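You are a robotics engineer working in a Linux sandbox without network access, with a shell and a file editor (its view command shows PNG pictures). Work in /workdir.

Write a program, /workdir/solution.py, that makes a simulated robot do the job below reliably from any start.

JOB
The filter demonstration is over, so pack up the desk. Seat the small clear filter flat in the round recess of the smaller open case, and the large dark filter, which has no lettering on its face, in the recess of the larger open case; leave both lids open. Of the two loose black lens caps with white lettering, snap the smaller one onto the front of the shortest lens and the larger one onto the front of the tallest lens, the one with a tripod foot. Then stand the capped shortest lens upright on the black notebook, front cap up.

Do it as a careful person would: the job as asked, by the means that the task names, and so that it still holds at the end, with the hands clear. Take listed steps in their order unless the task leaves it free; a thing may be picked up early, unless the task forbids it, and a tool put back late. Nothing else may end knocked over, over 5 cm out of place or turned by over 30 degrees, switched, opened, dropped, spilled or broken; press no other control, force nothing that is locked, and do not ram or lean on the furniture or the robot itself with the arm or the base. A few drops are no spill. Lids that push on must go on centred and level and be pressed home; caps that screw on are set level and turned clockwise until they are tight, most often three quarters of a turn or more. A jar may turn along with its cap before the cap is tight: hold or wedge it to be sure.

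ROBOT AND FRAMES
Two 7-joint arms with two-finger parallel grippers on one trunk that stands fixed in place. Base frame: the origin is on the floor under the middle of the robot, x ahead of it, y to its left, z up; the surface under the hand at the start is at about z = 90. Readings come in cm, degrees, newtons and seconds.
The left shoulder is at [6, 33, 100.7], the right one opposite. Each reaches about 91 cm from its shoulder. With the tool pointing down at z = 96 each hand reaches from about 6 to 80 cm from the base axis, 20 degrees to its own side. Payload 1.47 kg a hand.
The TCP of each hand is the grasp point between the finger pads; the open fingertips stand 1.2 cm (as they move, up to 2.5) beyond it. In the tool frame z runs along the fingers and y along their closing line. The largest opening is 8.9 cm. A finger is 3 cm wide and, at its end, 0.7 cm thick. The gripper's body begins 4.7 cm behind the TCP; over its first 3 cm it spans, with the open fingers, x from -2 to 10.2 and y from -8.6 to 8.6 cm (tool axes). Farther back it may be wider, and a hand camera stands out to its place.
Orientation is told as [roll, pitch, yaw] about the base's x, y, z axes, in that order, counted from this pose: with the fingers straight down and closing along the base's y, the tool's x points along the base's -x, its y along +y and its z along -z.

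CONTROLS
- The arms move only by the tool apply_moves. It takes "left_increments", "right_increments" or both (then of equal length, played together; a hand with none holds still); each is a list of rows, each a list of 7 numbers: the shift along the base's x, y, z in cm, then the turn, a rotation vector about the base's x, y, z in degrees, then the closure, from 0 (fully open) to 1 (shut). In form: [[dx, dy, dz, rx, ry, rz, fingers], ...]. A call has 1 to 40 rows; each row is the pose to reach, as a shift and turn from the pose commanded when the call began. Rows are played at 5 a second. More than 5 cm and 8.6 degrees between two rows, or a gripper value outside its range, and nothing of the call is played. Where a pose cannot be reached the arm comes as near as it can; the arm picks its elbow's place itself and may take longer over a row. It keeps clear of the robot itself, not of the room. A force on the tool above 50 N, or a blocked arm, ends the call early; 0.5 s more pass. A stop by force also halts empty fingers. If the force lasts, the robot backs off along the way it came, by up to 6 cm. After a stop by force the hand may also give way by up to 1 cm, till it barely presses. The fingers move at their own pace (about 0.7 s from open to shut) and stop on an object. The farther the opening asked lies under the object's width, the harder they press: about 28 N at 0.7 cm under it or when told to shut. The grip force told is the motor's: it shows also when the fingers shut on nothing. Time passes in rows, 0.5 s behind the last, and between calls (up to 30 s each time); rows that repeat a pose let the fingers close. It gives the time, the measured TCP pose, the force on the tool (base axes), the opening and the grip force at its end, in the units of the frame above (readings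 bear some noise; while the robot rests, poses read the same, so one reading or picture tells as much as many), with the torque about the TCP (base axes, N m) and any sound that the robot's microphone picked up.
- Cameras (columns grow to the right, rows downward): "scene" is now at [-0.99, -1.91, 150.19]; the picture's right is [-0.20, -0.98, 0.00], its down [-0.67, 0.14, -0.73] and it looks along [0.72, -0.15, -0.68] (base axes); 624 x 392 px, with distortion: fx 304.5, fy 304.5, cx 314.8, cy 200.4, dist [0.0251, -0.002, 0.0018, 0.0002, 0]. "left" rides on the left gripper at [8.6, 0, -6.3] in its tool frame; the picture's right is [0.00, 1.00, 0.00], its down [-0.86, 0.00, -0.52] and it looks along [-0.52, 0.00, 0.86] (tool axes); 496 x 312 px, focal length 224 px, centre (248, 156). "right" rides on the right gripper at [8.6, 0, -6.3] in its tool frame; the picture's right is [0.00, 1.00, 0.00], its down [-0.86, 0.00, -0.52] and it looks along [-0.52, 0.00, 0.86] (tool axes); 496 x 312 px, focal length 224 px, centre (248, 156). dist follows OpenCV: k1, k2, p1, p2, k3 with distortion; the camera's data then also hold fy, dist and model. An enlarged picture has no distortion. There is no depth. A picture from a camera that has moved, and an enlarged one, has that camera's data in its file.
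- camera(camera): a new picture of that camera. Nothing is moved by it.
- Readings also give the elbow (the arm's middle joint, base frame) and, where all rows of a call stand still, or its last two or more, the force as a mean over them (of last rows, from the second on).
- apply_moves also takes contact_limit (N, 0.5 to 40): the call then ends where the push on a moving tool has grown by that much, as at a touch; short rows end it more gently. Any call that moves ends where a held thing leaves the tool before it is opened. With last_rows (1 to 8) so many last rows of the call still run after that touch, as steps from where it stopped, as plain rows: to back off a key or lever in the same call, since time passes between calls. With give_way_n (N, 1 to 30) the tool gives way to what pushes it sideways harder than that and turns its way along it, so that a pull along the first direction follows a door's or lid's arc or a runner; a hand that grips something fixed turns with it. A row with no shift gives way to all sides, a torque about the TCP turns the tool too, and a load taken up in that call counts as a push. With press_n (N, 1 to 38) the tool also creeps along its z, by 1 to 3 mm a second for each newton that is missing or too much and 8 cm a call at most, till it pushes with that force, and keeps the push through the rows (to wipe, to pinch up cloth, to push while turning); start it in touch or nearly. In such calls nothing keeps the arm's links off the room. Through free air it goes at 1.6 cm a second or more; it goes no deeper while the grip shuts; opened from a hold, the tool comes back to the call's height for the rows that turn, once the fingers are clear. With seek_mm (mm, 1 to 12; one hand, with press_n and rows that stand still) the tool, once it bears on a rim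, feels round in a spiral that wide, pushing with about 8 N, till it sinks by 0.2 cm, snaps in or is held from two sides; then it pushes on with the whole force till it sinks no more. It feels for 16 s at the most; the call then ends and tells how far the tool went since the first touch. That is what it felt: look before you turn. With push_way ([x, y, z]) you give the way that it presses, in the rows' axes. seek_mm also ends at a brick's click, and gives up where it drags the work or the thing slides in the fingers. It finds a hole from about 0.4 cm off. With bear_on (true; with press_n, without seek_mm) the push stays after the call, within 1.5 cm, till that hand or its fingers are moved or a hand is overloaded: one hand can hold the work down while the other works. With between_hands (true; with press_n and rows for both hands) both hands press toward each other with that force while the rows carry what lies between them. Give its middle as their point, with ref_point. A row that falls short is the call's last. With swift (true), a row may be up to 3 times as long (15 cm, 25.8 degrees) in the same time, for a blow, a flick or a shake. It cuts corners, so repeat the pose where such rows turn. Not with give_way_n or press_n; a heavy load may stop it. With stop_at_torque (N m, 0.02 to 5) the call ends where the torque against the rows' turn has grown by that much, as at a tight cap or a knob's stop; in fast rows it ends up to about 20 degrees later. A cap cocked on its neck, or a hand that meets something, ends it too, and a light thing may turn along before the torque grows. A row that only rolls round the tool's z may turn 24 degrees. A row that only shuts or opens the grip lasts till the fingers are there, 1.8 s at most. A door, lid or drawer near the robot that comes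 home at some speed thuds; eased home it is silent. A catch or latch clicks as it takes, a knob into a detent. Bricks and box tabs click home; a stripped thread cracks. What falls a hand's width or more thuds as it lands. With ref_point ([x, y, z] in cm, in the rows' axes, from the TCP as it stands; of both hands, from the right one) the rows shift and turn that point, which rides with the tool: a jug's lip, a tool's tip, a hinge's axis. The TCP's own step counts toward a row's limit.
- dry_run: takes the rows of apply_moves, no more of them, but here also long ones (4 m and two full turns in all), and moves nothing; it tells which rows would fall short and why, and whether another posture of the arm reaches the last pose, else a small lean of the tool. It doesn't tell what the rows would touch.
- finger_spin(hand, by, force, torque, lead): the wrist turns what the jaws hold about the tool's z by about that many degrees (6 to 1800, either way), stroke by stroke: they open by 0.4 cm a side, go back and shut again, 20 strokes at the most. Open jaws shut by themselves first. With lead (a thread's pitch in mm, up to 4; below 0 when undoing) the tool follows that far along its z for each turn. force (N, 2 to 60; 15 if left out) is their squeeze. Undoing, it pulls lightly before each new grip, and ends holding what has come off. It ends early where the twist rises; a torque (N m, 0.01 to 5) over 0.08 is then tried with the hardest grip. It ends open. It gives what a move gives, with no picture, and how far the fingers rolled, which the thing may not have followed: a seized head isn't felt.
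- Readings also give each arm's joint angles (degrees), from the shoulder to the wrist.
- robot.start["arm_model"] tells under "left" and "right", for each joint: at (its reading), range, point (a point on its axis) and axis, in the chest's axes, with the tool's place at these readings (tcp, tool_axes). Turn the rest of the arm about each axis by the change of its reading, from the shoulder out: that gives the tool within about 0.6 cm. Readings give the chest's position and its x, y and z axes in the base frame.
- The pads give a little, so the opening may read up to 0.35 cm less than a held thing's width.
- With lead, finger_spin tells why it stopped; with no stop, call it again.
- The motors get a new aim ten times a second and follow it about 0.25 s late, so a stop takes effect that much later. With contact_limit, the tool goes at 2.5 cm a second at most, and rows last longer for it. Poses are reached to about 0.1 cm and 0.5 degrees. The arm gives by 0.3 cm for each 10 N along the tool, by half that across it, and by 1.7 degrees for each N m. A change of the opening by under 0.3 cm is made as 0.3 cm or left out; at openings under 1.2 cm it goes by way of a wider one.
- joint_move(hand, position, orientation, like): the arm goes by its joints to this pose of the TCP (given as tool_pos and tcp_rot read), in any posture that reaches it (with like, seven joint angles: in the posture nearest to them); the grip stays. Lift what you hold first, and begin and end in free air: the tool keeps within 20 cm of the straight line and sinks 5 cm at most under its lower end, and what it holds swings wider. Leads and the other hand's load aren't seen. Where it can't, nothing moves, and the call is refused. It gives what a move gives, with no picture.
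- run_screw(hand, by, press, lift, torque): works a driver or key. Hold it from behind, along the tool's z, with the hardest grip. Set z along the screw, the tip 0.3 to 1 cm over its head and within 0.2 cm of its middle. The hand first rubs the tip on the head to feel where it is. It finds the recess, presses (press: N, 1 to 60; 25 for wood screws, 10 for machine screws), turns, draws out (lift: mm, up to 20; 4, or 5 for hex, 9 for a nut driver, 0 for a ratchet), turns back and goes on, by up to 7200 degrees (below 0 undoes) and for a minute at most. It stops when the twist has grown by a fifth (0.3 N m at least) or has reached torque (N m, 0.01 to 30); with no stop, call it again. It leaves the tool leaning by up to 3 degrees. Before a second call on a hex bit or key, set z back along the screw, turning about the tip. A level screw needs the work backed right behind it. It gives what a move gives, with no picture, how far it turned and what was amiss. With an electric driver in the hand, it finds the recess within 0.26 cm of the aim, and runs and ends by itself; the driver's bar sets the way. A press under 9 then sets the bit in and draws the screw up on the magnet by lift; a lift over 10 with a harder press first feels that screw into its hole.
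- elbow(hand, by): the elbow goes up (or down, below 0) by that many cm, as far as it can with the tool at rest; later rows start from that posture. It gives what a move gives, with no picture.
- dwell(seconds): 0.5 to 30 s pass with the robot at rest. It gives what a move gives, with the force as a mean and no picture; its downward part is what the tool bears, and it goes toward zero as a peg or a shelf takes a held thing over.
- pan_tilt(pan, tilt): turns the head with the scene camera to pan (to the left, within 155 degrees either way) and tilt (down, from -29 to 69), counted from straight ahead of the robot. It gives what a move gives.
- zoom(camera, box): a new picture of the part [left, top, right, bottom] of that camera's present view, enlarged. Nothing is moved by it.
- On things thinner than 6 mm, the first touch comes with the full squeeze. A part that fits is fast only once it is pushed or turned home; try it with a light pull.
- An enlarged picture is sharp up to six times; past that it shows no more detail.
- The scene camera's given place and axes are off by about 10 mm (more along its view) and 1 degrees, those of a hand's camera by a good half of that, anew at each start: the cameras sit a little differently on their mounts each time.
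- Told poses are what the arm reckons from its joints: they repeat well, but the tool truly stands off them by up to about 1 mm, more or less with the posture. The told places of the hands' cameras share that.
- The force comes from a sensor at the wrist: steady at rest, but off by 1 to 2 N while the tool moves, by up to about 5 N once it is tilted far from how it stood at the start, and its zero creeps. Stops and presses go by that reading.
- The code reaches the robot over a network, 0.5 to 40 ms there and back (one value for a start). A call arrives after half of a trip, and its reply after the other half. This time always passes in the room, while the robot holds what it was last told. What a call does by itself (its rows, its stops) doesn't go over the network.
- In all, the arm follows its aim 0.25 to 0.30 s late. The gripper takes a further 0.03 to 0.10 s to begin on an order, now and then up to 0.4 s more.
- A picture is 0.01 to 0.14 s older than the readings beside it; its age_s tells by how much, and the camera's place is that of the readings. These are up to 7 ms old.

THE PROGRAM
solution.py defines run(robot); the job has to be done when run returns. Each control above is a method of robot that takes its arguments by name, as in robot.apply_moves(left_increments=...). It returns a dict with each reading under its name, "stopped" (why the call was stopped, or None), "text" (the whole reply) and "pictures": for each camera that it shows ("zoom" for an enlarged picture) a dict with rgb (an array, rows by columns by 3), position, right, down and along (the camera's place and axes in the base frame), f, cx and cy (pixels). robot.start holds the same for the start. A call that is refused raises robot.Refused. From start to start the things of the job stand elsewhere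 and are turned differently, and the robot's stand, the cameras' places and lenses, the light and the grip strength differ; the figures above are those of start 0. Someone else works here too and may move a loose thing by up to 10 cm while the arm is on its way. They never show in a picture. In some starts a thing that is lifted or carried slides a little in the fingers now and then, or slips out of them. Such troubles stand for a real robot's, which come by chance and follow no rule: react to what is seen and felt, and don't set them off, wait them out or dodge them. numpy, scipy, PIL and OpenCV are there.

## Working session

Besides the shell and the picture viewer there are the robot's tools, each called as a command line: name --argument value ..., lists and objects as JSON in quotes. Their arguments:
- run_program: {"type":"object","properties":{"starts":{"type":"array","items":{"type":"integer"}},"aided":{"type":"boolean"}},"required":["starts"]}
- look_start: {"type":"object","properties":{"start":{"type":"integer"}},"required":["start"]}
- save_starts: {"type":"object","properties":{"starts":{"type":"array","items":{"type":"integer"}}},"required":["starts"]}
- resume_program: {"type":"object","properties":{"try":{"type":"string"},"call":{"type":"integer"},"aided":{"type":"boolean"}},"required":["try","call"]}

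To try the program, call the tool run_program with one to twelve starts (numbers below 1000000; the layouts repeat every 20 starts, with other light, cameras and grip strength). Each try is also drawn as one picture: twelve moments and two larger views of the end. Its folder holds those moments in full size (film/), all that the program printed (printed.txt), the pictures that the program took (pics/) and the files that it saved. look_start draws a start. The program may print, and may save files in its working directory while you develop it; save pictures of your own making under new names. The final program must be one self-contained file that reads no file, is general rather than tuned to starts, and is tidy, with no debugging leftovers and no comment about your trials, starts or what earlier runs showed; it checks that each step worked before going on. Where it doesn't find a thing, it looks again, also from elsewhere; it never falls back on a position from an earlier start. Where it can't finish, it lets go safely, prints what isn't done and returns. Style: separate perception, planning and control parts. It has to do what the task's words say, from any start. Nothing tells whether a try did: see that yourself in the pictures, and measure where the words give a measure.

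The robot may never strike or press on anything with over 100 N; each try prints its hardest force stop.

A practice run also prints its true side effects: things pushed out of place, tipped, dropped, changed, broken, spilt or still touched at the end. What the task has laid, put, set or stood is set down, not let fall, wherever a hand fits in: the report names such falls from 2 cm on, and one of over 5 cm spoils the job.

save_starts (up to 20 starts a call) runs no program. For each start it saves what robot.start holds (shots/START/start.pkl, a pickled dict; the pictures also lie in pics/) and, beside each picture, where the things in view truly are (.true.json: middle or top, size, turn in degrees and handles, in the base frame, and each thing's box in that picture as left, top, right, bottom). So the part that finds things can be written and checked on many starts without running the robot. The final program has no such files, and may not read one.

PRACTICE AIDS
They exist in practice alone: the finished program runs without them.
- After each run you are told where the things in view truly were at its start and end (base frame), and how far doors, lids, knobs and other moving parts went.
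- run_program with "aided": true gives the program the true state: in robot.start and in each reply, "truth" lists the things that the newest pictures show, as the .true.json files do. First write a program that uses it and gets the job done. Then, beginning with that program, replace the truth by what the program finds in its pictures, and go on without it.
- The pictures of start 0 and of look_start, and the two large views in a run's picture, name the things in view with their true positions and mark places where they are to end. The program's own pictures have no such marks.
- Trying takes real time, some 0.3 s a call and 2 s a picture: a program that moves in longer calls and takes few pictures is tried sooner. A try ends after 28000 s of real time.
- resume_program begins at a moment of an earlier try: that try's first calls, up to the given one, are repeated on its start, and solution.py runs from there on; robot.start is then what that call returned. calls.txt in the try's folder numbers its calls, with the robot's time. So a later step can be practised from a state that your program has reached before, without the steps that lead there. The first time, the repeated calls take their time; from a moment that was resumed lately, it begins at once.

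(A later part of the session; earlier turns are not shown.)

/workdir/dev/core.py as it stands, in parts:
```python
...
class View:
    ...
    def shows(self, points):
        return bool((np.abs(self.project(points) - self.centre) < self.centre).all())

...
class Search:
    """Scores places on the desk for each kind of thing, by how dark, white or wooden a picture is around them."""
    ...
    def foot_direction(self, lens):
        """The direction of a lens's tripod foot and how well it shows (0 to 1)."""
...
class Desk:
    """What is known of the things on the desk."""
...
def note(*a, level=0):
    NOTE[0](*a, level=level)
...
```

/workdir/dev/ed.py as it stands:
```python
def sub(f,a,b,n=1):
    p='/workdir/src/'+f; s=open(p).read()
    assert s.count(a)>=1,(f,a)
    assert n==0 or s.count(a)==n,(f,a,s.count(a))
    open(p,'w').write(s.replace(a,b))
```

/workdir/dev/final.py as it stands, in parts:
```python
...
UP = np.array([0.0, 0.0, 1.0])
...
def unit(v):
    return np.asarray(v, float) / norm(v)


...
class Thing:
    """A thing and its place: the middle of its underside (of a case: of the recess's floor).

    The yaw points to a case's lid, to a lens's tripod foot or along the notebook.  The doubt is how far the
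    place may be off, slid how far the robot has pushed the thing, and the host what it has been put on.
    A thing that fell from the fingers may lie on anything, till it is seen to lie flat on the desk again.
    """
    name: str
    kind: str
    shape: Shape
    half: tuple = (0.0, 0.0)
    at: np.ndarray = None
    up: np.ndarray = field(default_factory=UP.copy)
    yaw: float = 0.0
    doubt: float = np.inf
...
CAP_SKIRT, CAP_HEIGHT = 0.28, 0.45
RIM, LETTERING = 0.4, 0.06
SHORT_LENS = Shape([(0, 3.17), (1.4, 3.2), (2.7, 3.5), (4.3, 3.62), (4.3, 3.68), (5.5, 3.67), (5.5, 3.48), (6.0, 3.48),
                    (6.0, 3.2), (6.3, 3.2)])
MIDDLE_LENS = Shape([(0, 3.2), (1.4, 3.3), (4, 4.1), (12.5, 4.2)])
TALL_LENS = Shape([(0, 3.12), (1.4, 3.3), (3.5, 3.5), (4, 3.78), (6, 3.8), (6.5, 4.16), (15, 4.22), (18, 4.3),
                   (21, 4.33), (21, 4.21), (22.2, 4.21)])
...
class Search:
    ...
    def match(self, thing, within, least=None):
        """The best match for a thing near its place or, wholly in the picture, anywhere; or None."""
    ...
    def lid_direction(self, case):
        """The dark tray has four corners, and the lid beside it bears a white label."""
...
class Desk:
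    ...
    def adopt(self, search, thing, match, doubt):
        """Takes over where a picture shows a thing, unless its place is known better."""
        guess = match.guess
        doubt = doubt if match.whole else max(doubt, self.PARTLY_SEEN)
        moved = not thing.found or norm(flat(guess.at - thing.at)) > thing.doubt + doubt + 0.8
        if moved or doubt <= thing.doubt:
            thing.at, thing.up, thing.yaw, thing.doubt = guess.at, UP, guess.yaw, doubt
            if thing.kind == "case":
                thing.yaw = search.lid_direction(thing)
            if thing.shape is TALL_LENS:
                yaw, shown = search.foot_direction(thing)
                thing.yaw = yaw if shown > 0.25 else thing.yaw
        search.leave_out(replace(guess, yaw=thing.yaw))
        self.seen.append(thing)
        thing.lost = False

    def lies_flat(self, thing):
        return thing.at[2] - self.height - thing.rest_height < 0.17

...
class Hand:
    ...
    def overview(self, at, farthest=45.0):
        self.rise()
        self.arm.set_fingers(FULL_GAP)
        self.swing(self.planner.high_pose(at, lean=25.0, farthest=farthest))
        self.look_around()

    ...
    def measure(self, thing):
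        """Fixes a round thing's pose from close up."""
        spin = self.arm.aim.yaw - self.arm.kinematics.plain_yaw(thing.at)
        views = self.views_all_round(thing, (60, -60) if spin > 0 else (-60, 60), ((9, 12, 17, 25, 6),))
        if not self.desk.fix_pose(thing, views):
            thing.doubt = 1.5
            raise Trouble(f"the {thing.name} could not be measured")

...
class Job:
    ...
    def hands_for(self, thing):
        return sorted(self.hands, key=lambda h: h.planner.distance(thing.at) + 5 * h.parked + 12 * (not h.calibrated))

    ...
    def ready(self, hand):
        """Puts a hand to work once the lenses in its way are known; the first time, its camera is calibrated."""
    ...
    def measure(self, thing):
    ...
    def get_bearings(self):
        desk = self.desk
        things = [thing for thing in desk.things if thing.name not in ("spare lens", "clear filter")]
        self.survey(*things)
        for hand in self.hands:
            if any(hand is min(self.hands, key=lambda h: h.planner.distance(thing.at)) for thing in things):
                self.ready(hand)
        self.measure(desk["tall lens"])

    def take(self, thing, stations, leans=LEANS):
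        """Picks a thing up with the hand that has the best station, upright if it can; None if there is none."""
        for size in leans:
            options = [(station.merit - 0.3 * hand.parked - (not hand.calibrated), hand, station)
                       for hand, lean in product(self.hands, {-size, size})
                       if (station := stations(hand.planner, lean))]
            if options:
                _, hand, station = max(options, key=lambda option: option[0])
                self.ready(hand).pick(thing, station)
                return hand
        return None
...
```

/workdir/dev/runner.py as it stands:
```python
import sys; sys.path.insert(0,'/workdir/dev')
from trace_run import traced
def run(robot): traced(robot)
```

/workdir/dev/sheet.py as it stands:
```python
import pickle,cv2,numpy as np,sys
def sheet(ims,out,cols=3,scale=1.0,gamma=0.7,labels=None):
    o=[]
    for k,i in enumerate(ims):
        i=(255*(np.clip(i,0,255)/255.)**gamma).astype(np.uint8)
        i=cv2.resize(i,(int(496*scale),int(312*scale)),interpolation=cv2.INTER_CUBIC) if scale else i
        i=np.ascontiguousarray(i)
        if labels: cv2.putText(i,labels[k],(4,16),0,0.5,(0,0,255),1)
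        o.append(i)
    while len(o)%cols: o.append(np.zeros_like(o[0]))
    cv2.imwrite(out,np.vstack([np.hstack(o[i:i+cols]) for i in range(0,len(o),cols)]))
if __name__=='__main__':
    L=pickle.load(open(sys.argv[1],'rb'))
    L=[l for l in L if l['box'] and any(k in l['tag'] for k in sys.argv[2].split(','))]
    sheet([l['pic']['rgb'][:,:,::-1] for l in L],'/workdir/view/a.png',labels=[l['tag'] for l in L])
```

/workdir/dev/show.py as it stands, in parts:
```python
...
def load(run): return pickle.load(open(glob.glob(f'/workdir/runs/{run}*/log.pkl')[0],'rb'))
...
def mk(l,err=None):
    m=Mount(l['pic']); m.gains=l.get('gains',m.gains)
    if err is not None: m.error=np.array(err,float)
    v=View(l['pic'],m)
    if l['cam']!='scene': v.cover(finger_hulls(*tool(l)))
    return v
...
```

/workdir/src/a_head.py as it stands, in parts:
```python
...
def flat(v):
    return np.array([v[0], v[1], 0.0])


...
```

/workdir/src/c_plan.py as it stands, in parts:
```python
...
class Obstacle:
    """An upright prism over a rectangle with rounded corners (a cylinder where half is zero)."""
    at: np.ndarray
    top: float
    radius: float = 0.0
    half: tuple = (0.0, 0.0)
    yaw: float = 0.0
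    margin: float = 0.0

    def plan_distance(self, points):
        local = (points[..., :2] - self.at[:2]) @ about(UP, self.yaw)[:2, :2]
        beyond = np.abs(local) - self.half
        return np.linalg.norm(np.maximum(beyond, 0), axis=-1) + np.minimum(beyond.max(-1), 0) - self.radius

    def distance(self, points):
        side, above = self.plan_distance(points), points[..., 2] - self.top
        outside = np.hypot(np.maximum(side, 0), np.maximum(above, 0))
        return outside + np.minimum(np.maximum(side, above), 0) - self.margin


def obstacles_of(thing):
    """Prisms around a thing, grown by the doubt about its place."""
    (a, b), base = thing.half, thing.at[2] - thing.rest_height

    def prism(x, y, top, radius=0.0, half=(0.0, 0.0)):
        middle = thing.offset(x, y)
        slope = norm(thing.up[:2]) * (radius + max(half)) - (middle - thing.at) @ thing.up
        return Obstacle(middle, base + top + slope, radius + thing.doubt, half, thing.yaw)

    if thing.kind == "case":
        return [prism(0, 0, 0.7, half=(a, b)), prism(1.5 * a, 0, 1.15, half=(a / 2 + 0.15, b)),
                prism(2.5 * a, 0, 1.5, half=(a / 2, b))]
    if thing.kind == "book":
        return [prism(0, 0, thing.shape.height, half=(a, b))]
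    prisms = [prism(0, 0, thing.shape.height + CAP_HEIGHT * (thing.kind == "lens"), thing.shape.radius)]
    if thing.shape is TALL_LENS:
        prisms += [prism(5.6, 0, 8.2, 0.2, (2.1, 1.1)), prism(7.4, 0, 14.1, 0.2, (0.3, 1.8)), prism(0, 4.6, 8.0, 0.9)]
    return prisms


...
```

```bash
cd /workdir/dev; cat > foot.py <<'EOF'
from show import *
def rows(run,n=40):
    L=load(run); out=[]
    for i,l in enumerate(L[:n],1):
        t=l['T'].get('telephoto zoom lens')
        if not t: continue
        lens=Desk()['tall lens']; lens.at=flat(np.array(t['centre']))+90*UP
        v=mk(l,l['err']); v.covered=np.unpackbits(l['covered'])[:v.covered.size].reshape(v.covered.shape)
        if not v.shows(lens.at[None]+10*UP): continue
        y,s=Search(v,90).foot_direction(lens)
        out.append(f"#{i}{l['cam'][0]}:{(y-t['yaw']+180)%360-180:.0f}/{s:.2f}({l['by'][-3][:8]})")
    return out
if __name__=='__main__':
    for run in sys.argv[1:]: print(run,' '.join(rows(run)))
EOF
python3 foot.py 042_start89 030_start69 042_start91 042_start92 042_start93 039_start81 030_start68; python3 show.py 042_start89 "[5,6,13,14,15,16,25,28,32]"
```

```text
042_start89 #1s:45/0.00(get_bear) #4l:6/0.45(look_aro) #5l:45/0.00(look_aro) #6l:0/0.14(look_aro) #13l:0/0.25(look_aro) #14l:-96/0.21(close_up) #15l:3/0.93(close_up) #16l:0/0.01(look_aro) #22l:3/0.11(look_aro) #25l:3/0.87(look_aro) #28l:0/0.03(look_aro) #32l:3/0.88(look_aro) #35l:0/0.01(look_aro) #38l:3/0.87(look_aro)
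030_start69 #1s:45/0.00(get_bear) #4l:6/0.50(look_aro) #5l:45/0.00(look_aro) #6l:159/0.00(look_aro) #13l:0/0.28(look_aro) #14l:0/0.93(close_up) #15l:-99/0.15(close_up) #16l:0/0.01(look_aro) #22l:3/0.11(look_aro) #25l:3/0.88(look_aro) #28l:-15/0.02(look_aro) #32l:3/0.93(look_aro) #35l:0/0.04(look_aro) #38l:3/0.94(look_aro)
042_start91 #1s:-9/0.09(get_bear) #2l:-6/0.36(look_aro) #16l:0/0.33(look_aro) #17l:0/0.38(close_up) #18l:-96/0.00(close_up) #19l:-3/0.84(look_aro) #38l:0/0.46(look_aro)
042_start92 #1s:-6/0.26(get_bear) #2l:-3/0.54(look_aro) #16l:0/0.47(look_aro) #17l:0/0.33(close_up) #18l:-48/0.00(close_up) #19l:-3/0.92(look_aro) #32l:-6/0.50(look_aro) #38l:-3/0.51(look_aro)
042_start93 #1s:-6/0.56(get_bear) #2l:-39/0.15(look_aro) #16l:0/0.81(look_aro) #17l:0/0.77(close_up) #18l:-96/0.14(close_up) #19l:-3/0.92(look_aro) #25l:3/0.36(look_aro) #29l:-3/0.58(look_aro) #32l:0/0.65(look_aro) #35l:0/0.14(look_aro) #39l:0/0.53(look_aro)
039_start81 #1s:0/0.10(get_bear) #2l:3/0.38(look_aro) #16l:0/0.00(look_aro) #17l:-105/0.04(close_up) #18l:0/0.60(close_up) #19l:-3/0.92(look_aro) #28l:3/0.52(look_aro) #31l:6/0.42(look_aro) #35l:0/0.60(look_aro) #38l:3/0.43(look_aro)
030_start68 #1s:-18/0.29(get_bear) #2l:0/0.19(look_aro) #9r:-3/0.02(look_aro) #16l:0/0.13(look_aro) #17l:-105/0.03(close_up) #18l:0/0.30(close_up) #19l:-3/0.89(look_aro) #28l:3/0.85(look_aro) #31l:0/0.19(look_aro) #34l:3/0.86(look_aro) #37l:-3/0.67(look_aro)
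```

View /workdir/view/a.png

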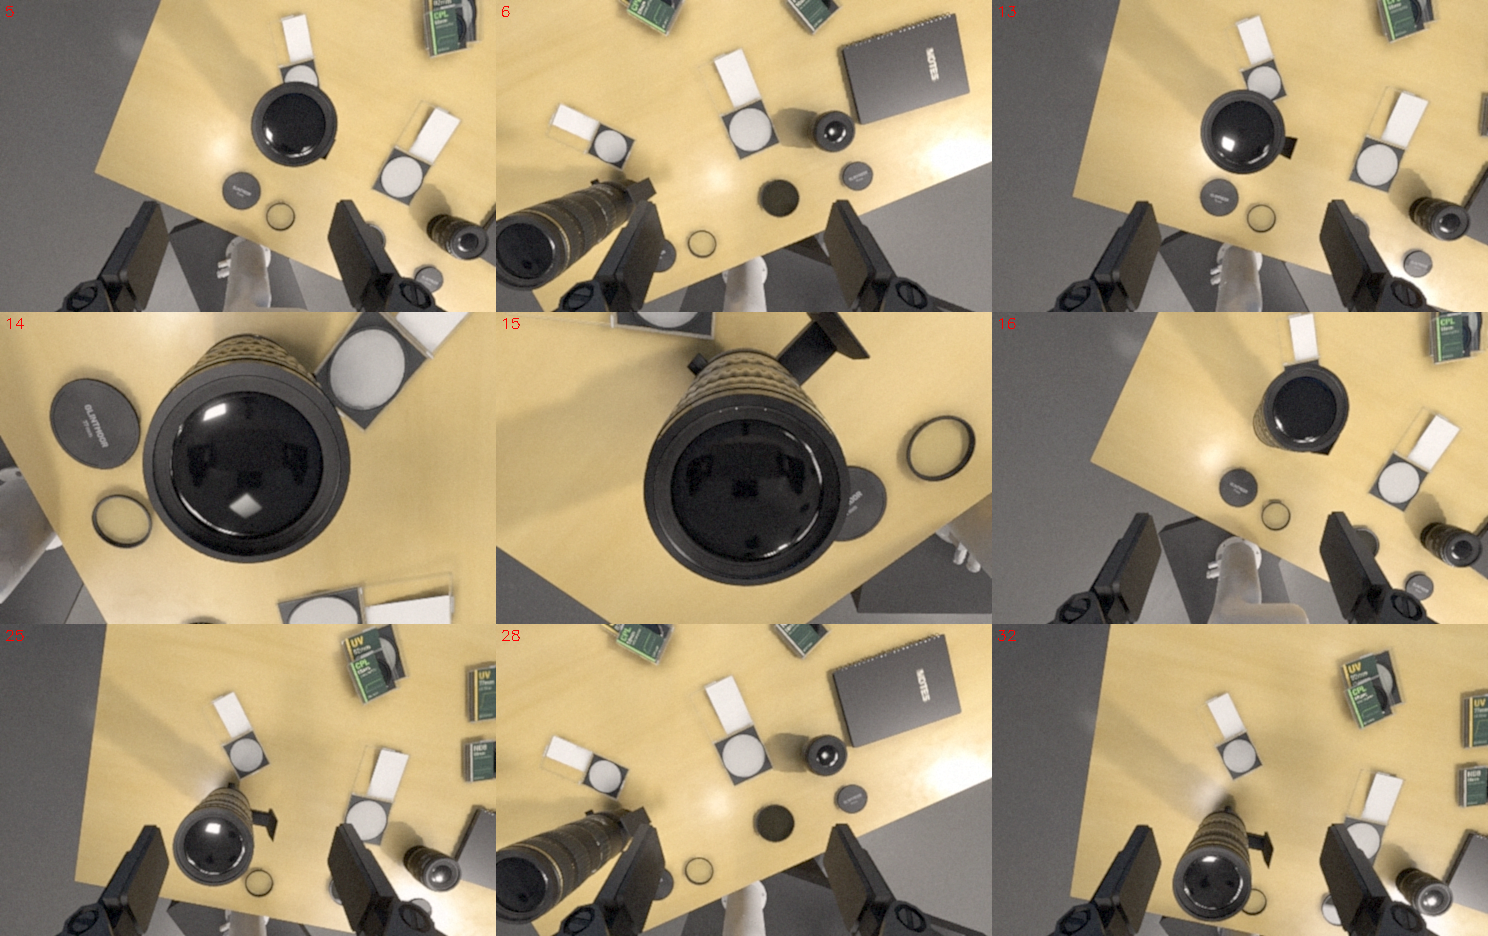

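```bash
cd /workdir/dev; PYTHONPATH=. python3 - <<'EOF'
from ed import sub
sub('b2_things.py','''    The yaw points to a case's lid, to a lens's tripod foot or along the notebook.  The doubt is how far the
    place may be off, slid how far the robot has pushed the thing, and the host what it has been put on.
    A thing that fell from the fingers may lie on anything, till it is seen to lie flat on the desk again.
''','''    The yaw points to a case's lid, along the notebook or to a lens's tripod foot; foot_shown is how well the
    best picture showed that.  The doubt is how far the place may be off, slid how far the robot has pushed
    the thing, and the host what it has been put on.  A thing that fell from the fingers may lie on anything,
    till it is seen to lie flat on the desk again.
''')
sub('b2_things.py','''    yaw: float = 0.0
    doubt: float = np.inf
''','''    yaw: float = 0.0
    foot_shown: float = 0.0
    doubt: float = np.inf
''')
sub('b2_things.py','''RIM, LETTERING = 0.4, 0.06
''','''RIM, LETTERING = 0.4, 0.06
FOOT_GLIMPSED, FOOT_PLAIN = 0.3, 0.65
''')
sub('b2_things.py','''        if moved or doubt <= thing.doubt:
            thing.at, thing.up, thing.yaw, thing.doubt = guess.at, UP, guess.yaw, doubt
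            if thing.kind == "case":
                thing.yaw = search.lid_direction(thing)
            if thing.shape is TALL_LENS:
                yaw, shown = search.foot_direction(thing)
                thing.yaw = yaw if shown > 0.25 else thing.yaw
        search.leave_out''','''        if moved or doubt <= thing.doubt:
            thing.at, thing.up, thing.yaw, thing.doubt = guess.at, UP, guess.yaw, doubt
            if thing.kind == "case":
                thing.yaw = search.lid_direction(thing)
        if thing.shape is TALL_LENS:
            yaw, shown = search.foot_direction(thing if doubt < 1 else guess)
            shown = shown if doubt < 1 else min(shown, FOOT_PLAIN - 0.1)
            if moved:
                thing.foot_shown = min(thing.foot_shown, FOOT_GLIMPSED)
            if shown > min(thing.foot_shown, FOOT_PLAIN):
                thing.yaw, thing.foot_shown = yaw, shown
            note("foot", yaw, shown, level=1)
        search.leave_out''')
sub('c_plan.py','''    """Prisms around a thing, grown by the doubt about its place."""
''','''    """Prisms around a thing, grown by the doubt about its place.  A tripod foot not yet seen may be on any side."""
''')
sub('c_plan.py','''    if thing.shape is TALL_LENS:
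        prisms += [prism(5.6''','''    if thing.shape is TALL_LENS and thing.foot_shown < FOOT_GLIMPSED:
        prisms += [prism(0, 0, 14.1, 8.0)]
    elif thing.shape is TALL_LENS:
        prisms += [prism(5.6''')
sub('f_job.py','''        self.measure(desk["tall lens"])

''','''        self.measure(desk["tall lens"])
        self.find_foot(desk["tall lens"])

    def find_foot(self, lens):
        """From above, a lens hides its tripod foot; it is looked at from either side till that shows plainly."""
        hand = self.ready(self.hands_for(lens)[0])
        across = np.cross(UP, unit(flat(lens.at - hand.arm.kinematics.shoulder)))
        for aside in (14, -14, 22, -22):
            if lens.foot_shown < FOOT_PLAIN:
                hand.overview(lens.at + aside * across)

''')
EOF
bash build.sh; awk 'length>120{print FNR": "$0}' final.py; python3 lint.py final.py; sed -n '/def adopt/,/def lies_flat/p' final.py
```

```text
unused def run 2208
undefined set()
    def adopt(self, search, thing, match, doubt):
        """Takes over where a picture shows a thing, unless its place is known better."""
        guess = match.guess
        doubt = doubt if match.whole else max(doubt, self.PARTLY_SEEN)
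        moved = not thing.found or norm(flat(guess.at - thing.at)) > thing.doubt + doubt + 0.8
        if moved or doubt <= thing.doubt:
            thing.at, thing.up, thing.yaw, thing.doubt = guess.at, UP, guess.yaw, doubt
            if thing.kind == "case":
                thing.yaw = search.lid_direction(thing)
        if thing.shape is TALL_LENS:
            yaw, shown = search.foot_direction(thing if doubt < 1 else guess)
            shown = shown if doubt < 1 else min(shown, FOOT_PLAIN - 0.1)
            if moved:
                thing.foot_shown = min(thing.foot_shown, FOOT_GLIMPSED)
            if shown > min(thing.foot_shown, FOOT_PLAIN):
                thing.yaw, thing.foot_shown = yaw, shown
        search.leave_out(replace(guess, yaw=thing.yaw))
        self.seen.append(thing)
        thing.lost = False

    def lies_flat(self, thing):
```

```bash
cd /workdir/dev; PYTHONPATH=. python3 - <<'EOF'
from ed import sub
sub('b2_things.py','''        guess = match.guess
        doubt = doubt if match.whole''','''        guess, calibrated = match.guess, doubt < 1
        doubt = doubt if match.whole''')
sub('b2_things.py','''            yaw, shown = search.foot_direction(thing if doubt < 1 else guess)
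            shown = shown if doubt < 1 else min(shown, FOOT_PLAIN - 0.1)
            if moved:
                thing.foot_shown = min(thing.foot_shown, FOOT_GLIMPSED)
            if shown > min(thing.foot_shown, FOOT_PLAIN):
                thing.yaw, thing.foot_shown = yaw, shown
''','''            yaw, shown = search.foot_direction(thing if calibrated else guess)
            shown *= 1.0 if calibrated else 0.6
            if shown > min(thing.foot_shown, FOOT_PLAIN):
                thing.yaw, thing.foot_shown = yaw, shown
''')
EOF
bash build.sh; python3 lint.py final.py; cp runner.py ../solution.py
```

```text
unused def run 2206
undefined set()
```

run_program --starts '[89,41,65,66]' --aided true

```text
start 89: the program ran to its end; ended at 1285 s after 874 calls; force stops 0; side effects: none; picture: runs/043_start89/film.png
truly, at the start (base frame, cm): 58mm UV filter middle [18.3, 47.3, 90.3], turned 4.0 degrees; 58mm UV filter case top [30.8, 71.1, 90.3], turned 175.0 degrees; 77mm polarizing filter middle [33.2, 36.1, 90.2], turned -45.0 degrees; 77mm polarizing filter case top [43.8, 46.7, 90.3], turned 135.0 degrees; standard prime lens middle [48.8, 33.2, 93.6], turned -45.0 degrees; telephoto zoom lens middle [22.6, 65.0, 101.5], turned -45.0 degrees; standard prime rear cap middle [48.8, 33.2, 90.7], turned -45.0 degrees; notebook middle [65.0, 23.7, 90.6], turned -142.0 degrees; telephoto lens focus ring middle [22.6, 65.0, 107.3], turned to 0.0 degrees (shut 0.0, open 110.0); telephoto lens zoom ring middle [22.6, 65.0, 102.5], turned to 0.0 degrees (shut 0.0, open 80.0); tripod collar middle [23.6, 64.1, 97.2], turned to 0.0 degrees (shut 0.0, open 90.0); telephoto zoom rear cap middle [22.6, 65.1, 90.7], turned -45.0 degrees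; telephoto zoom front cap middle [12.7, 55.2, 90.4], turned -45.0 degrees; 58mm UV filter case middle [30.8, 71.0, 90.4], turned 175.0 degrees; 58mm UV filter case lid middle [31.5, 78.9, 90.5], turned to 175.0 degrees (shut 0.0, open 175.0); standard prime front cap middle [43.1, 23.3, 90.4], turned -45.0 degrees
truly, at the end (base frame, cm): 58mm UV filter middle [34.6, 72.8, 90.7], turned 162.0 degrees; 58mm UV filter case top [34.6, 72.7, 90.3], turned 177.0 degrees; 77mm polarizing filter middle [43.9, 46.7, 90.5], turned -20.0 degrees; 77mm polarizing filter case top [44.0, 46.7, 90.3], turned 135.0 degrees; standard prime lens middle [65.0, 23.6, 94.9], turned -44.0 degrees; telephoto zoom lens middle [22.7, 65.0, 101.5], turned -45.0 degrees; standard prime rear cap middle [65.0, 23.6, 92.0], turned -44.0 degrees; notebook middle [65.0, 23.7, 90.6], turned -142.0 degrees; telephoto zoom front cap middle [22.7, 65.0, 112.3], turned -46.0 degrees; telephoto lens focus ring middle [22.7, 65.0, 107.3], turned to 0.0 degrees (shut 0.0, open 110.0); telephoto lens zoom ring middle [22.7, 65.0, 102.5], turned to 0.0 degrees (shut 0.0, open 80.0); tripod collar middle [23.7, 64.1, 97.2], turned to 0.0 degrees (shut 0.0, open 90.0); telephoto zoom rear cap middle [22.7, 65.0, 90.7], turned -45.0 degrees
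truly, parts that move: telephoto lens focus ring turns from 0 (shut) to 110 (open) degrees: 0 at the start, 0 to 0 on the way, 0 at the end; telephoto lens zoom ring turns from 0 (shut) to 80 (open) degrees: 0 at the start, 0 to 0 on the way, 0 at the end; tripod collar turns from 0 (shut) to 90 (open) degrees: 0 at the start, 0 to 0 on the way, 0 at the end; 58mm UV filter case lid turns from 0 (shut) to 175 (open) degrees: 175 at the start, 175 to 175 on the way, 175 at the end; standard lens focus ring turns from 0 (shut) to 110 (open) degrees: 0 at the start, 0 to 0 on the way, 0 at the end; 77mm polarizing filter case lid turns from 0 (shut) to 175 (open) degrees: 175 at the start, 175 to 175 on the way, 175 at the end; 77mm polarizer ring turns from 0 (shut) to 360 (open) degrees: -0 at the start, -2.4 to -0 on the way, -2.4 at the end; 58mm neutral density filter case lid turns from 0 (shut) to 175 (open) degrees: -0 at the start, -0 to -0 on the way, -0 at the end
cpu 28 pics 159

start 41: the program ran to its end; ended at 1147 s after 738 calls; force stops 0; side effects: none; picture: runs/043_start41/film.png
truly, at the start (base frame, cm): 58mm UV filter middle [40.9, 9.9, 90.3], turned 38.0 degrees; 58mm UV filter case top [57.7, 16.7, 90.3], turned 83.0 degrees; 77mm polarizing filter middle [44.0, 2.0, 90.2], turned -90.0 degrees; 77mm polarizing filter case top [59.0, 2.0, 90.3], turned 90.0 degrees; standard prime lens middle [53.0, -11.0, 93.6], turned -90.0 degrees; telephoto zoom lens middle [57.0, 30.0, 101.5], turned -90.0 degrees; standard prime rear cap middle [53.0, -11.0, 90.7], turned -90.0 degrees; notebook middle [57.0, -28.0, 90.6], turned -90.0 degrees; standard lens focus ring middle [53.0, -11.0, 94.9], turned to 0.0 degrees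 (shut 0.0, open 110.0); standard prime front cap middle [42.0, -14.0, 90.4], turned -90.0 degrees; 77mm polarizer ring middle [44.0, 2.0, 90.6], turned to -0.0 degrees (shut 0.0, open 360.0); telephoto lens focus ring middle [57.0, 30.0, 107.3], turned to 0.0 degrees (shut 0.0, open 110.0); telephoto lens zoom ring middle [57.0, 30.0, 102.5], turned to 0.0 degrees (shut 0.0, open 80.0); 77mm polarizing filter case middle [59.0, 2.0, 90.4], turned 90.0 degrees; telephoto zoom front cap middle [43.0, 30.0, 90.4], turned -90.0 degrees
truly, at the end (base frame, cm): 58mm UV filter middle [56.6, 13.9, 90.7], turned 31.0 degrees; 58mm UV filter case top [56.7, 13.8, 90.3], turned 83.0 degrees; 77mm polarizing filter middle [59.1, 2.1, 90.5], turned -73.0 degrees; 77mm polarizing filter case top [59.2, 2.1, 90.3], turned 90.0 degrees; standard prime lens middle [57.4, -28.2, 94.9], turned -89.0 degrees; telephoto zoom lens middle [57.0, 30.0, 101.5], turned -90.0 degrees; standard prime rear cap middle [57.4, -28.2, 92.0], turned -89.0 degrees; notebook middle [57.0, -28.0, 90.6], turned -90.0 degrees
truly, parts that move: standard lens focus ring turns from 0 (shut) to 110 (open) degrees: 0 at the start, 0 to 0.2 on the way, 0.2 at the end; 77mm polarizer ring turns from 0 (shut) to 360 (open) degrees: -0 at the start, -9.2 to -0 on the way, -9.1 at the end; telephoto lens focus ring turns from 0 (shut) to 110 (open) degrees: 0 at the start, 0 to 0 on the way, 0 at the end; telephoto lens zoom ring turns from 0 (shut) to 80 (open) degrees: 0 at the start, 0 to 0 on the way, 0 at the end; tripod collar turns from 0 (shut) to 90 (open) degrees: 0 at the start, 0 to 0 on the way, 0 at the end; 58mm UV filter case lid turns from 0 (shut) to 175 (open) degrees: 175 at the start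, 175 to 175 on the way, 175 at the end; 77mm polarizing filter case lid turns from 0 (shut) to 175 (open) degrees: 175 at the start, 173.8 to 175 on the way, 175 at the end; 58mm polarizing filter case lid turns from 0 (shut) to 175 (open) degrees: -0 at the start, -0 to -0 on the way, -0 at the end
cpu 26 pics 115

start 65: the program ran to its end; ended at 954 s after 605 calls; force stops 23, the hardest at 64 N; side effects: prime is still touched; prime cap is still touched; picture: runs/043_start65/film.png
truly, at the start (base frame, cm): 58mm UV filter middle [32.8, 3.6, 90.3], turned 166.0 degrees; 58mm UV filter case top [55.9, 14.8, 90.3], turned 65.0 degrees; 77mm polarizing filter middle [39.0, -3.0, 90.2], turned -90.0 degrees; 77mm polarizing filter case top [54.0, -3.0, 90.3], turned 90.0 degrees; standard prime lens middle [48.0, -16.0, 93.6], turned -90.0 degrees; telephoto zoom lens middle [52.0, 25.0, 101.5], turned -90.0 degrees; standard prime rear cap middle [48.0, -16.0, 90.7], turned -90.0 degrees; notebook middle [52.0, -33.0, 90.6], turned -90.0 degrees; standard lens focus ring middle [48.0, -16.0, 94.9], turned to 0.0 degrees (shut 0.0, open 110.0); standard prime front cap middle [37.0, -19.0, 90.4], turned -90.0 degrees; telephoto lens focus ring middle [52.0, 25.0, 107.3], turned to 0.0 degrees (shut 0.0, open 110.0); 77mm polarizer ring middle [39.0, -3.0, 90.6], turned to -0.0 degrees (shut 0.0, open 360.0); telephoto lens zoom ring middle [52.0, 25.0, 102.5], turned to 0.0 degrees (shut 0.0, open 80.0); 77mm polarizing filter case middle [54.0, -3.0, 90.4], turned 90.0 degrees; tripod collar middle [52.0, 23.6, 97.2], turned to 0.0 degrees (shut 0.0, open 90.0); telephoto zoom front cap middle [38.0, 25.0, 90.4], turned -90.0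 degrees
truly, at the end (base frame, cm): 58mm UV filter middle [57.5, 10.9, 90.7], turned -159.0 degrees; 58mm UV filter case top [57.6, 10.9, 90.3], turned 66.0 degrees; 77mm polarizing filter middle [54.0, -3.1, 90.5], turned -140.0 degrees; 77mm polarizing filter case top [53.9, -3.1, 90.3], turned 90.0 degrees; standard prime lens middle [38.4, -17.7, 93.6], turned -9.0 degrees; telephoto zoom lens middle [52.0, 25.0, 101.5], turned -90.0 degrees; standard prime rear cap middle [38.4, -17.7, 90.7], turned -9.0 degrees; notebook middle [52.0, -33.0, 90.6], turned -90.0 degrees; standard prime front cap middle [38.4, -17.8, 96.5], turned -8.0 degrees; standard lens focus ring middle [38.4, -17.7, 94.9], turned to 0.0 degrees (shut 0.0, open 110.0); 77mm polarizer ring middle [54.0, -3.1, 90.9], turned to 1.4 degrees (shut 0.0, open 360.0); 77mm polarizing filter case middle [53.9, -3.1, 90.4], turned 90.0 degrees; 77mm polarizing filter case lid middle [63.7, -3.1, 90.6], turned to 175.0 degrees (shut 0.0, open 175.0); 58mm neutral density filter case lid middle [70.4, -22.6, 91.2], turned to -0.0 degrees (shut 0.0, open 175.0); 58mm neutral density filter case middle [70.4, -22.6, 90.3], turned -71.0 degrees; 58mm UV filter case middle [57.6, 10.9, 90.4], turned 66.0 degrees
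truly, parts that move: standard lens focus ring turns from 0 (shut) to 110 (open) degrees: 0 at the start, 0 to 0 on the way, 0 at the end; telephoto lens focus ring turns from 0 (shut) to 110 (open) degrees: 0 at the start, 0 to 0 on the way, 0 at the end; 77mm polarizer ring turns from 0 (shut) to 360 (open) degrees: -0 at the start, -0 to 1.4 on the way, 1.4 at the end; telephoto lens zoom ring turns from 0 (shut) to 80 (open) degrees: 0 at the start, 0 to 0 on the way, 0 at the end; tripod collar turns from 0 (shut) to 90 (open) degrees: 0 at the start, 0 to 0 on the way, 0 at the end; 77mm polarizing filter case lid turns from 0 (shut) to 175 (open) degrees: 175 at the start, 175 to 175 on the way, 175 at the end; 58mm UV filter case lid turns from 0 (shut) to 175 (open) degrees: 175 at the start, 175 to 175 on the way, 175 at the end; 58mm neutral density filter case lid turns from 0 (shut) to 175 (open) degrees: -0 at the start, -0 to -0 on the way, -0 at the end
Not done: putting the small cap on the short lens; the right arm did not arrive: stopped in row 2 (right hand): the force on the tool passed its limit at 64 N (the readings are from after the stop); the commanded pose is now the measured one.
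Not done: putting the large cap on the tall lens; the right arm did not arrive: stopped in row 2 (right hand): the force on the tool passed its limit at 60 N (the readings are from after the stop); the commanded pose is now the measured one.
Not done: putting the short lens on the notebook; not begun.
cpu 22 pics 92

start 66: the program ran to its end; ended at 784 s after 503 calls; force stops 23, the hardest at 65 N; side effects: prime cap is still touched; picture: runs/043_start66/film.png
truly, at the start (base frame, cm): 58mm UV filter middle [39.4, 10.6, 90.3], turned 168.0 degrees; 58mm UV filter case top [62.4, 14.8, 90.3], turned 168.0 degrees; 77mm polarizing filter middle [39.0, -8.0, 90.2], turned -90.0 degrees; 77mm polarizing filter case top [54.0, -8.0, 90.3], turned 90.0 degrees; standard prime lens middle [48.0, -21.0, 93.6], turned -90.0 degrees; telephoto zoom lens middle [52.0, 20.0, 101.5], turned -90.0 degrees; standard prime rear cap middle [48.0, -21.0, 90.7], turned -90.0 degrees; notebook middle [52.0, -38.0, 90.6], turned -90.0 degrees; telephoto lens focus ring middle [52.0, 20.0, 107.3], turned to 0.0 degrees (shut 0.0, open 110.0); telephoto lens zoom ring middle [52.0, 20.0, 102.5], turned to 0.0 degrees (shut 0.0, open 80.0); tripod collar middle [52.0, 18.6, 97.2], turned to 0.0 degrees (shut 0.0, open 90.0); telephoto zoom front cap middle [38.0, 20.0, 90.4], turned -90.0 degrees; 77mm polarizer ring middle [39.0, -8.0, 90.6], turned to -0.0 degrees (shut 0.0, open 360.0); standard lens focus ring middle [48.0, -21.0, 94.9], turned to 0.0 degrees (shut 0.0, open 110.0); standard prime front cap middle [37.0, -24.0, 90.4], turned -90.0 degrees
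truly, at the end (base frame, cm): 58mm UV filter middle [65.3, 14.7, 90.7], turned 136.0 degrees; 58mm UV filter case top [65.4, 14.7, 90.3], turned 169.0 degrees; 77mm polarizing filter middle [54.0, -8.0, 90.5], turned -91.0 degrees; 77mm polarizing filter case top [54.0, -8.0, 90.3], turned 90.0 degrees; standard prime lens middle [38.6, -22.9, 93.6], turned 9.0 degrees; telephoto zoom lens middle [52.0, 20.0, 101.5], turned -90.0 degrees; standard prime rear cap middle [38.6, -22.9, 90.7], turned 9.0 degrees; notebook middle [52.0, -38.0, 90.6], turned -90.0 degrees; standard prime front cap middle [38.6, -22.9, 96.6], turned 1.0 degrees; standard lens focus ring middle [38.6, -22.9, 94.9], turned to 0.0 degrees (shut 0.0, open 110.0); 77mm polarizer ring middle [54.0, -8.0, 90.9], turned to -0.4 degrees (shut 0.0, open 360.0); 77mm polarizing filter case middle [54.0, -8.0, 90.4], turned 90.0 degrees; 77mm polarizing filter case lid middle [63.8, -8.0, 90.6], turned to 175.0 degrees (shut 0.0, open 175.0); 58mm neutral density filter case lid middle [70.4, -27.6, 91.2], turned to -0.0 degrees (shut 0.0, open 175.0); 58mm neutral density filter middle [70.3, -27.6, 90.6], turned -46.0 degrees; 58mm neutral density filter case middle [70.4, -27.6, 90.3], turned -71.0 degrees
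truly, parts that move: telephoto lens focus ring turns from 0 (shut) to 110 (open) degrees: 0 at the start, 0 to 0 on the way, 0 at the end; telephoto lens zoom ring turns from 0 (shut) to 80 (open) degrees: 0 at the start, 0 to 0 on the way, 0 at the end; tripod collar turns from 0 (shut) to 90 (open) degrees: 0 at the start, 0 to 0 on the way, 0 at the end; 77mm polarizer ring turns from 0 (shut) to 360 (open) degrees: -0 at the start, -0.4 to -0 on the way, -0.4 at the end; standard lens focus ring turns from 0 (shut) to 110 (open) degrees: 0 at the start, 0 to 0 on the way, 0 at the end; 77mm polarizing filter case lid turns from 0 (shut) to 175 (open) degrees: 175 at the start, 175 to 175 on the way, 175 at the end; 58mm UV filter case lid turns from 0 (shut) to 175 (open) degrees: 175 at the start, 175 to 175 on the way, 175 at the end; 58mm neutral density filter case lid turns from 0 (shut) to 175 (open) degrees: -0 at the start, -0 to -0 on the way, -0 at the end
Not done: putting the small cap on the short lens; the right arm did not arrive: stopped in row 6 (right hand): the force on the tool passed its limit at 51 N (the readings are from after the stop); the commanded pose is now the measured one.
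Not done: putting the large cap on the tall lens; the right arm did not arrive: stopped in row 6 (right hand): the force on the tool passed its limit at 52 N (the readings are from after the stop); the commanded pose is now the measured one.
Not done: putting the short lens on the notebook; not begun.
cpu 26 pics 72
```

```bash
cd /workdir; for s in 65 66; do echo == $s; n=$(grep -n "plan small cap" runs/043_start$s/trace.txt | head -1 | cut -d: -f1); sed -n "$((n-14)),$((n+32))p" runs/043_start$s/trace.txt | cut -c1-230; done
```

```text
== 65
777s #84 recognise short lens [ 47.87 -15.92  89.76] 0.86 1.00
777s #84 measured short lens [48.0 -16.0 t0 z90.8 y-90.0] (-0.23,-0.08,89.96 t2.8 s0.95 v1.00) (-0.01,-0.02,89.98 t0.0 s0.88 v1.00)
777s #84 yaw short lens [48.0 -16.0 t0 z90.8 y-90.0] 0.00
777s #84 go right [((46.4), (-14.9), (123.0), 142), ((41.8), (-16.9), (123.0), 142), ((41.8), (-16.9), (123.0), 142)]
783s #85 seen notebook 0.80 [ 52.06 -33.13  89.99] 0 
783s #85 seen short lens 0.99 [ 47.96 -16.05  89.99] 0 
783s #85 seen large cap 1.00 [38.1  25.02 89.99] 0 
783s #85 seen small cap 0.98 [ 37.01 -18.96  89.99] 0 
785s #85 go right [((30.9), (-20.2), (123.0), 144), ((35.4), (-17.9), (123.0), 144), ((35.4), (-17.9), (99.7), 144)]
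788s #86 recognise small cap [ 36.97 -19.03  90.  ] 0.99 1.00
788s #86 go right [((35.4), (-17.9), (99.7), 144), ((36.7), (-21.0), (99.7), 264), ((36.7), (-21.0), (99.7), 264)]
793s #87 recognise small cap [ 36.97 -19.09  89.85] 0.99 1.00
793s #87 measured small cap [37.0 -19.0 t0 z90.0 y-90.0] (-0.03,-0.03,89.98 t2.4 s1.00 v1.00) (-0.02,-0.04,89.98 t0.0 s1.00 v1.00)
793s #87 yaw small cap [37.0 -19.0 t0 z90.0 y-90.0] 0.00
793s #87 plan small cap right (merit 3.95 yaw 234 lean 0)
794s #87 go right [((36.7), (-21.0), (99.7), 264), ((35.8), (-20.7), (99.7), 234), ((35.8), (-20.7), (97.7), 234)]
797s #88 confirmed small cap [37.0 -19.0 t0 z90.0 y-90.0] (-0.01,-0.03,89.97 t0.0 s1.00 v1.00)
798s #88 go right [((35.8), (-20.7), (97.7), 234), ((37.0), (-19.0), (97.7), 234), ((37.0), (-19.0), (95.9), 234)]
801s #88 settled 0 [-0.02 -0.02  0.01]
805s #88 desk touch 0.03
806s #88 settled 0 [ 0.01 -0.01 -0.03]
807s #88 gripped small cap right 5.99 21.9
809s #88    true-grip [ 0.04 -0.   -0.02] tilt 0
809s #88 go right [((37.0), (-19.0), (101.8), 234), ((46.8), (-17.6), (101.8), 232), ((46.8), (-17.6), (101.8), 232)]
812s #89 confirmed short lens [48.0 -16.0 t0 z90.8 y-90.0] (-0.13,-0.12,89.98 t0.0 s0.72 v0.69)
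812s #89 go right [((46.8), (-17.6), (102.0), 232), ((47.9), (-16.1), (102.0), 232), ((47.9), (-16.1), (102.0), 232)]
813s #89    true-grip [ 0.01 -0.04  0.06] tilt 0
814s #89 settled 0 [-0.02  0.01 -0.02]
817s #89 settled 0 [-0.02 -0.02  0.07]
821s #89 settled 0 [-0.02  0.02 -0.03]
824s #89 settled 0 [ 0.01 -0.01 -0.02]
828s #89 settled 0 [0.04 0.02 0.04]
831s #89 settled 0 [ 0.01  0.05 -0.03]
833s #89 touches small cap [[0.0, -0.0, 0.18], [-0.14, -0.2, 0.31], [0.18, -0.12, 0.29], [0.11, 0.2, 0.29], [-0.15, 0.11, 0.32]] -> [ 0.   -0.    0.18]
835s #89 settled 3 [-0.04 -0.   -0.04]
838s #89 settled 2 [ 0.02  0.02 -0.04]
842s #89 settled 0 [0.   0.05 0.01]
845s #89 touch down 0.32 0.32 0.02
847s #89 press 5 [ 0.05  0.02 -0.03] [-0.4 -0.7  5.1]  None
848s #89 press 8 [ 0.05  0.05 -0.04] [-0.2 -1.1  8.1]  None
850s #89 press 11 [ 0.03  0.05 -0.04] [ 1.  -0.2 10.9]  None
851s #89 press 14 [ 0.03  0.03 -0.05] [ 0.6  0.6 13.9]  None
853s #89 press 17 [ 0.05  0.02 -0.05] [-0.1  0.2 16.7]  None
854s #89 press 20 [ 0.1   0.01 -0.06] [ 0.3  0.1 20. ]  None
856s #89 press 23 [ 0.07  0.04 -0.06] [-0.3 -0.4 22.5]  None
858s #89 press 26 [ 0.07  0.02 -0.06] [ 0.2  0.6 25.5]  None
860s #89 press 29 [ 0.01  0.05 -0.07] [ 0.9  0.4 28.2]  None
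== 66
619s #64 recognise short lens [ 47.93 -20.97  89.65] 0.83 1.00
619s #64 measured short lens [48.0 -21.0 t0 z90.8 y-90.0] (-0.14,-0.02,89.90 t2.7 s0.78 v1.00) (0.07,-0.09,89.95 t0.0 s0.78 v1.00)
619s #64 yaw short lens [48.0 -21.0 t0 z90.8 y-90.0] 0.00
619s #64 go right [((46.6), (-19.7), (123.0), 136), ((41.8), (-21.3), (123.0), 136), ((41.8), (-21.3), (123.0), 136)]
625s #65 seen notebook 0.80 [ 52.15 -38.14  89.98] 0 
625s #65 seen short lens 1.00 [ 47.97 -21.1   89.98] 0 
625s #65 seen large cap 1.00 [37.96 19.76 89.98] 0 
625s #65 seen small cap 0.94 [ 37.11 -24.02  89.98] 0 
627s #65 go right [((31.5), (-24.1), (123.0), 136), ((35.6), (-22.7), (123.0), 136), ((35.6), (-22.7), (99.7), 136)]
630s #66 recognise small cap [ 37.   -24.03  89.87] 1.00 1.00
630s #66 go right [((35.6), (-22.7), (99.7), 136), ((36.5), (-26.0), (99.7), 256), ((36.5), (-26.0), (99.6), 256)]
635s #67 recognise small cap [ 37.01 -24.16  89.81] 1.00 1.00
635s #67 measured small cap [37.0 -24.0 t0 z90.0 y-90.0] (0.03,-0.07,89.99 t3.8 s1.00 v1.00) (0.04,-0.08,89.97 t0.0 s1.00 v1.00)
635s #67 yaw small cap [37.0 -24.0 t0 z90.0 y-90.0] 0.00
635s #67 plan small cap right (merit 3.95 yaw 156 lean 0)
636s #67 go right [((36.5), (-26.0), (99.6), 256), ((35.2), (-23.3), (99.6), 156), ((35.2), (-23.3), (97.7), 156)]
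641s #68 confirmed small cap [37.0 -24.0 t0 z90.0 y-90.0] (0.06,-0.06,89.96 t0.0 s1.00 v1.00)
642s #68 go right [((35.2), (-23.3), (97.7), 156), ((37.1), (-24.1), (97.7), 156), ((37.1), (-24.1), (95.9), 156)]
645s #68 settled 0 [-0.02 -0.01 -0.01]
649s #68 desk touch 0.01
650s #68 settled 0 [ 0.02  0.08 -0.03]
651s #68 gripped small cap right 6.00 22.6
653s #68    true-grip [-0.07 -0.01 -0.01] tilt 1
653s #68 go right [((37.1), (-24.1), (101.7), 156), ((46.2), (-20.3), (101.7), 156), ((46.2), (-20.3), (101.7), 156)]
656s #69 confirmed short lens [48.0 -21.0 t0 z90.8 y-90.0] (0.07,-0.08,89.95 t0.0 s0.66 v0.71)
656s #69 go right [((46.2), (-20.3), (101.9), 156), ((48.1), (-21.1), (101.9), 156), ((48.1), (-21.1), (101.9), 156)]
657s #69    true-grip [-0.05 -0.01 -0.06] tilt 1
658s #69 settled 0 [0.03 0.05 0.05]
661s #69 settled 0 [0.03 0.03 0.05]
665s #69 settled 0 [-0.02 -0.03  0.02]
668s #69 settled 0 [-0.05 -0.01  0.03]
672s #69 settled 0 [0.01 0.03 0.02]
676s #69 settled 1 [ 0.03 -0.05 -0.05]
678s #69 touches small cap [[-0.01, -0.02, 0.19], [-0.29, 0.09, 0.32], [-0.02, -0.19, 0.2], [0.23, -0.09, 0.34], [0.08, 0.22, 0.32]] -> [-0.01 -0.11  0.19]
680s #69 settled 2 [-0.03  0.02  0.02]
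681s #69 settled 1 [ 0.    0.02 -0.01]
686s #69 settled 0 [0.01 0.   0.01]
689s #69 touch down 0.26 0.26 -0.02
691s #69 press 5 [ 0.11  0.08 -0.05] [-0.5 -1.1  6.1]  None
692s #69 press 8 [ 0.1   0.05 -0.06] [ 0.1 -0.3  8.5]  None
694s #69 press 11 [ 0.06 -0.04 -0.05] [ 1.3  0.2 10.9]  None
695s #69 press 14 [ 0.03 -0.02 -0.06] [ 1.4 -1.1 13.6]  None
697s #69 press 17 [ 0.04  0.02 -0.09] [ 1.  -1.3 16.4]  None
698s #69 press 20 [ 0.03  0.01 -0.16] [-0.2 -2.1 20.3] snap None
706s #69 TROUBLE the right arm did not arrive: stopped in row 3 (right hand): the held thing left the tool; the commanded pose is now the measured one
709s #69 go right [((48.0), (-21.2), (105.7), 156), ((46.6), (-19.7), (105.7), 136), ((46.6), (-19.7), (105.7), 136)]
711s #70 go right [((46.6), (-19.7), (105.7), 136), ((47.6), (-23.0), (105.7), 256), ((47.6), (-23.0), (105.7), 256)]
```

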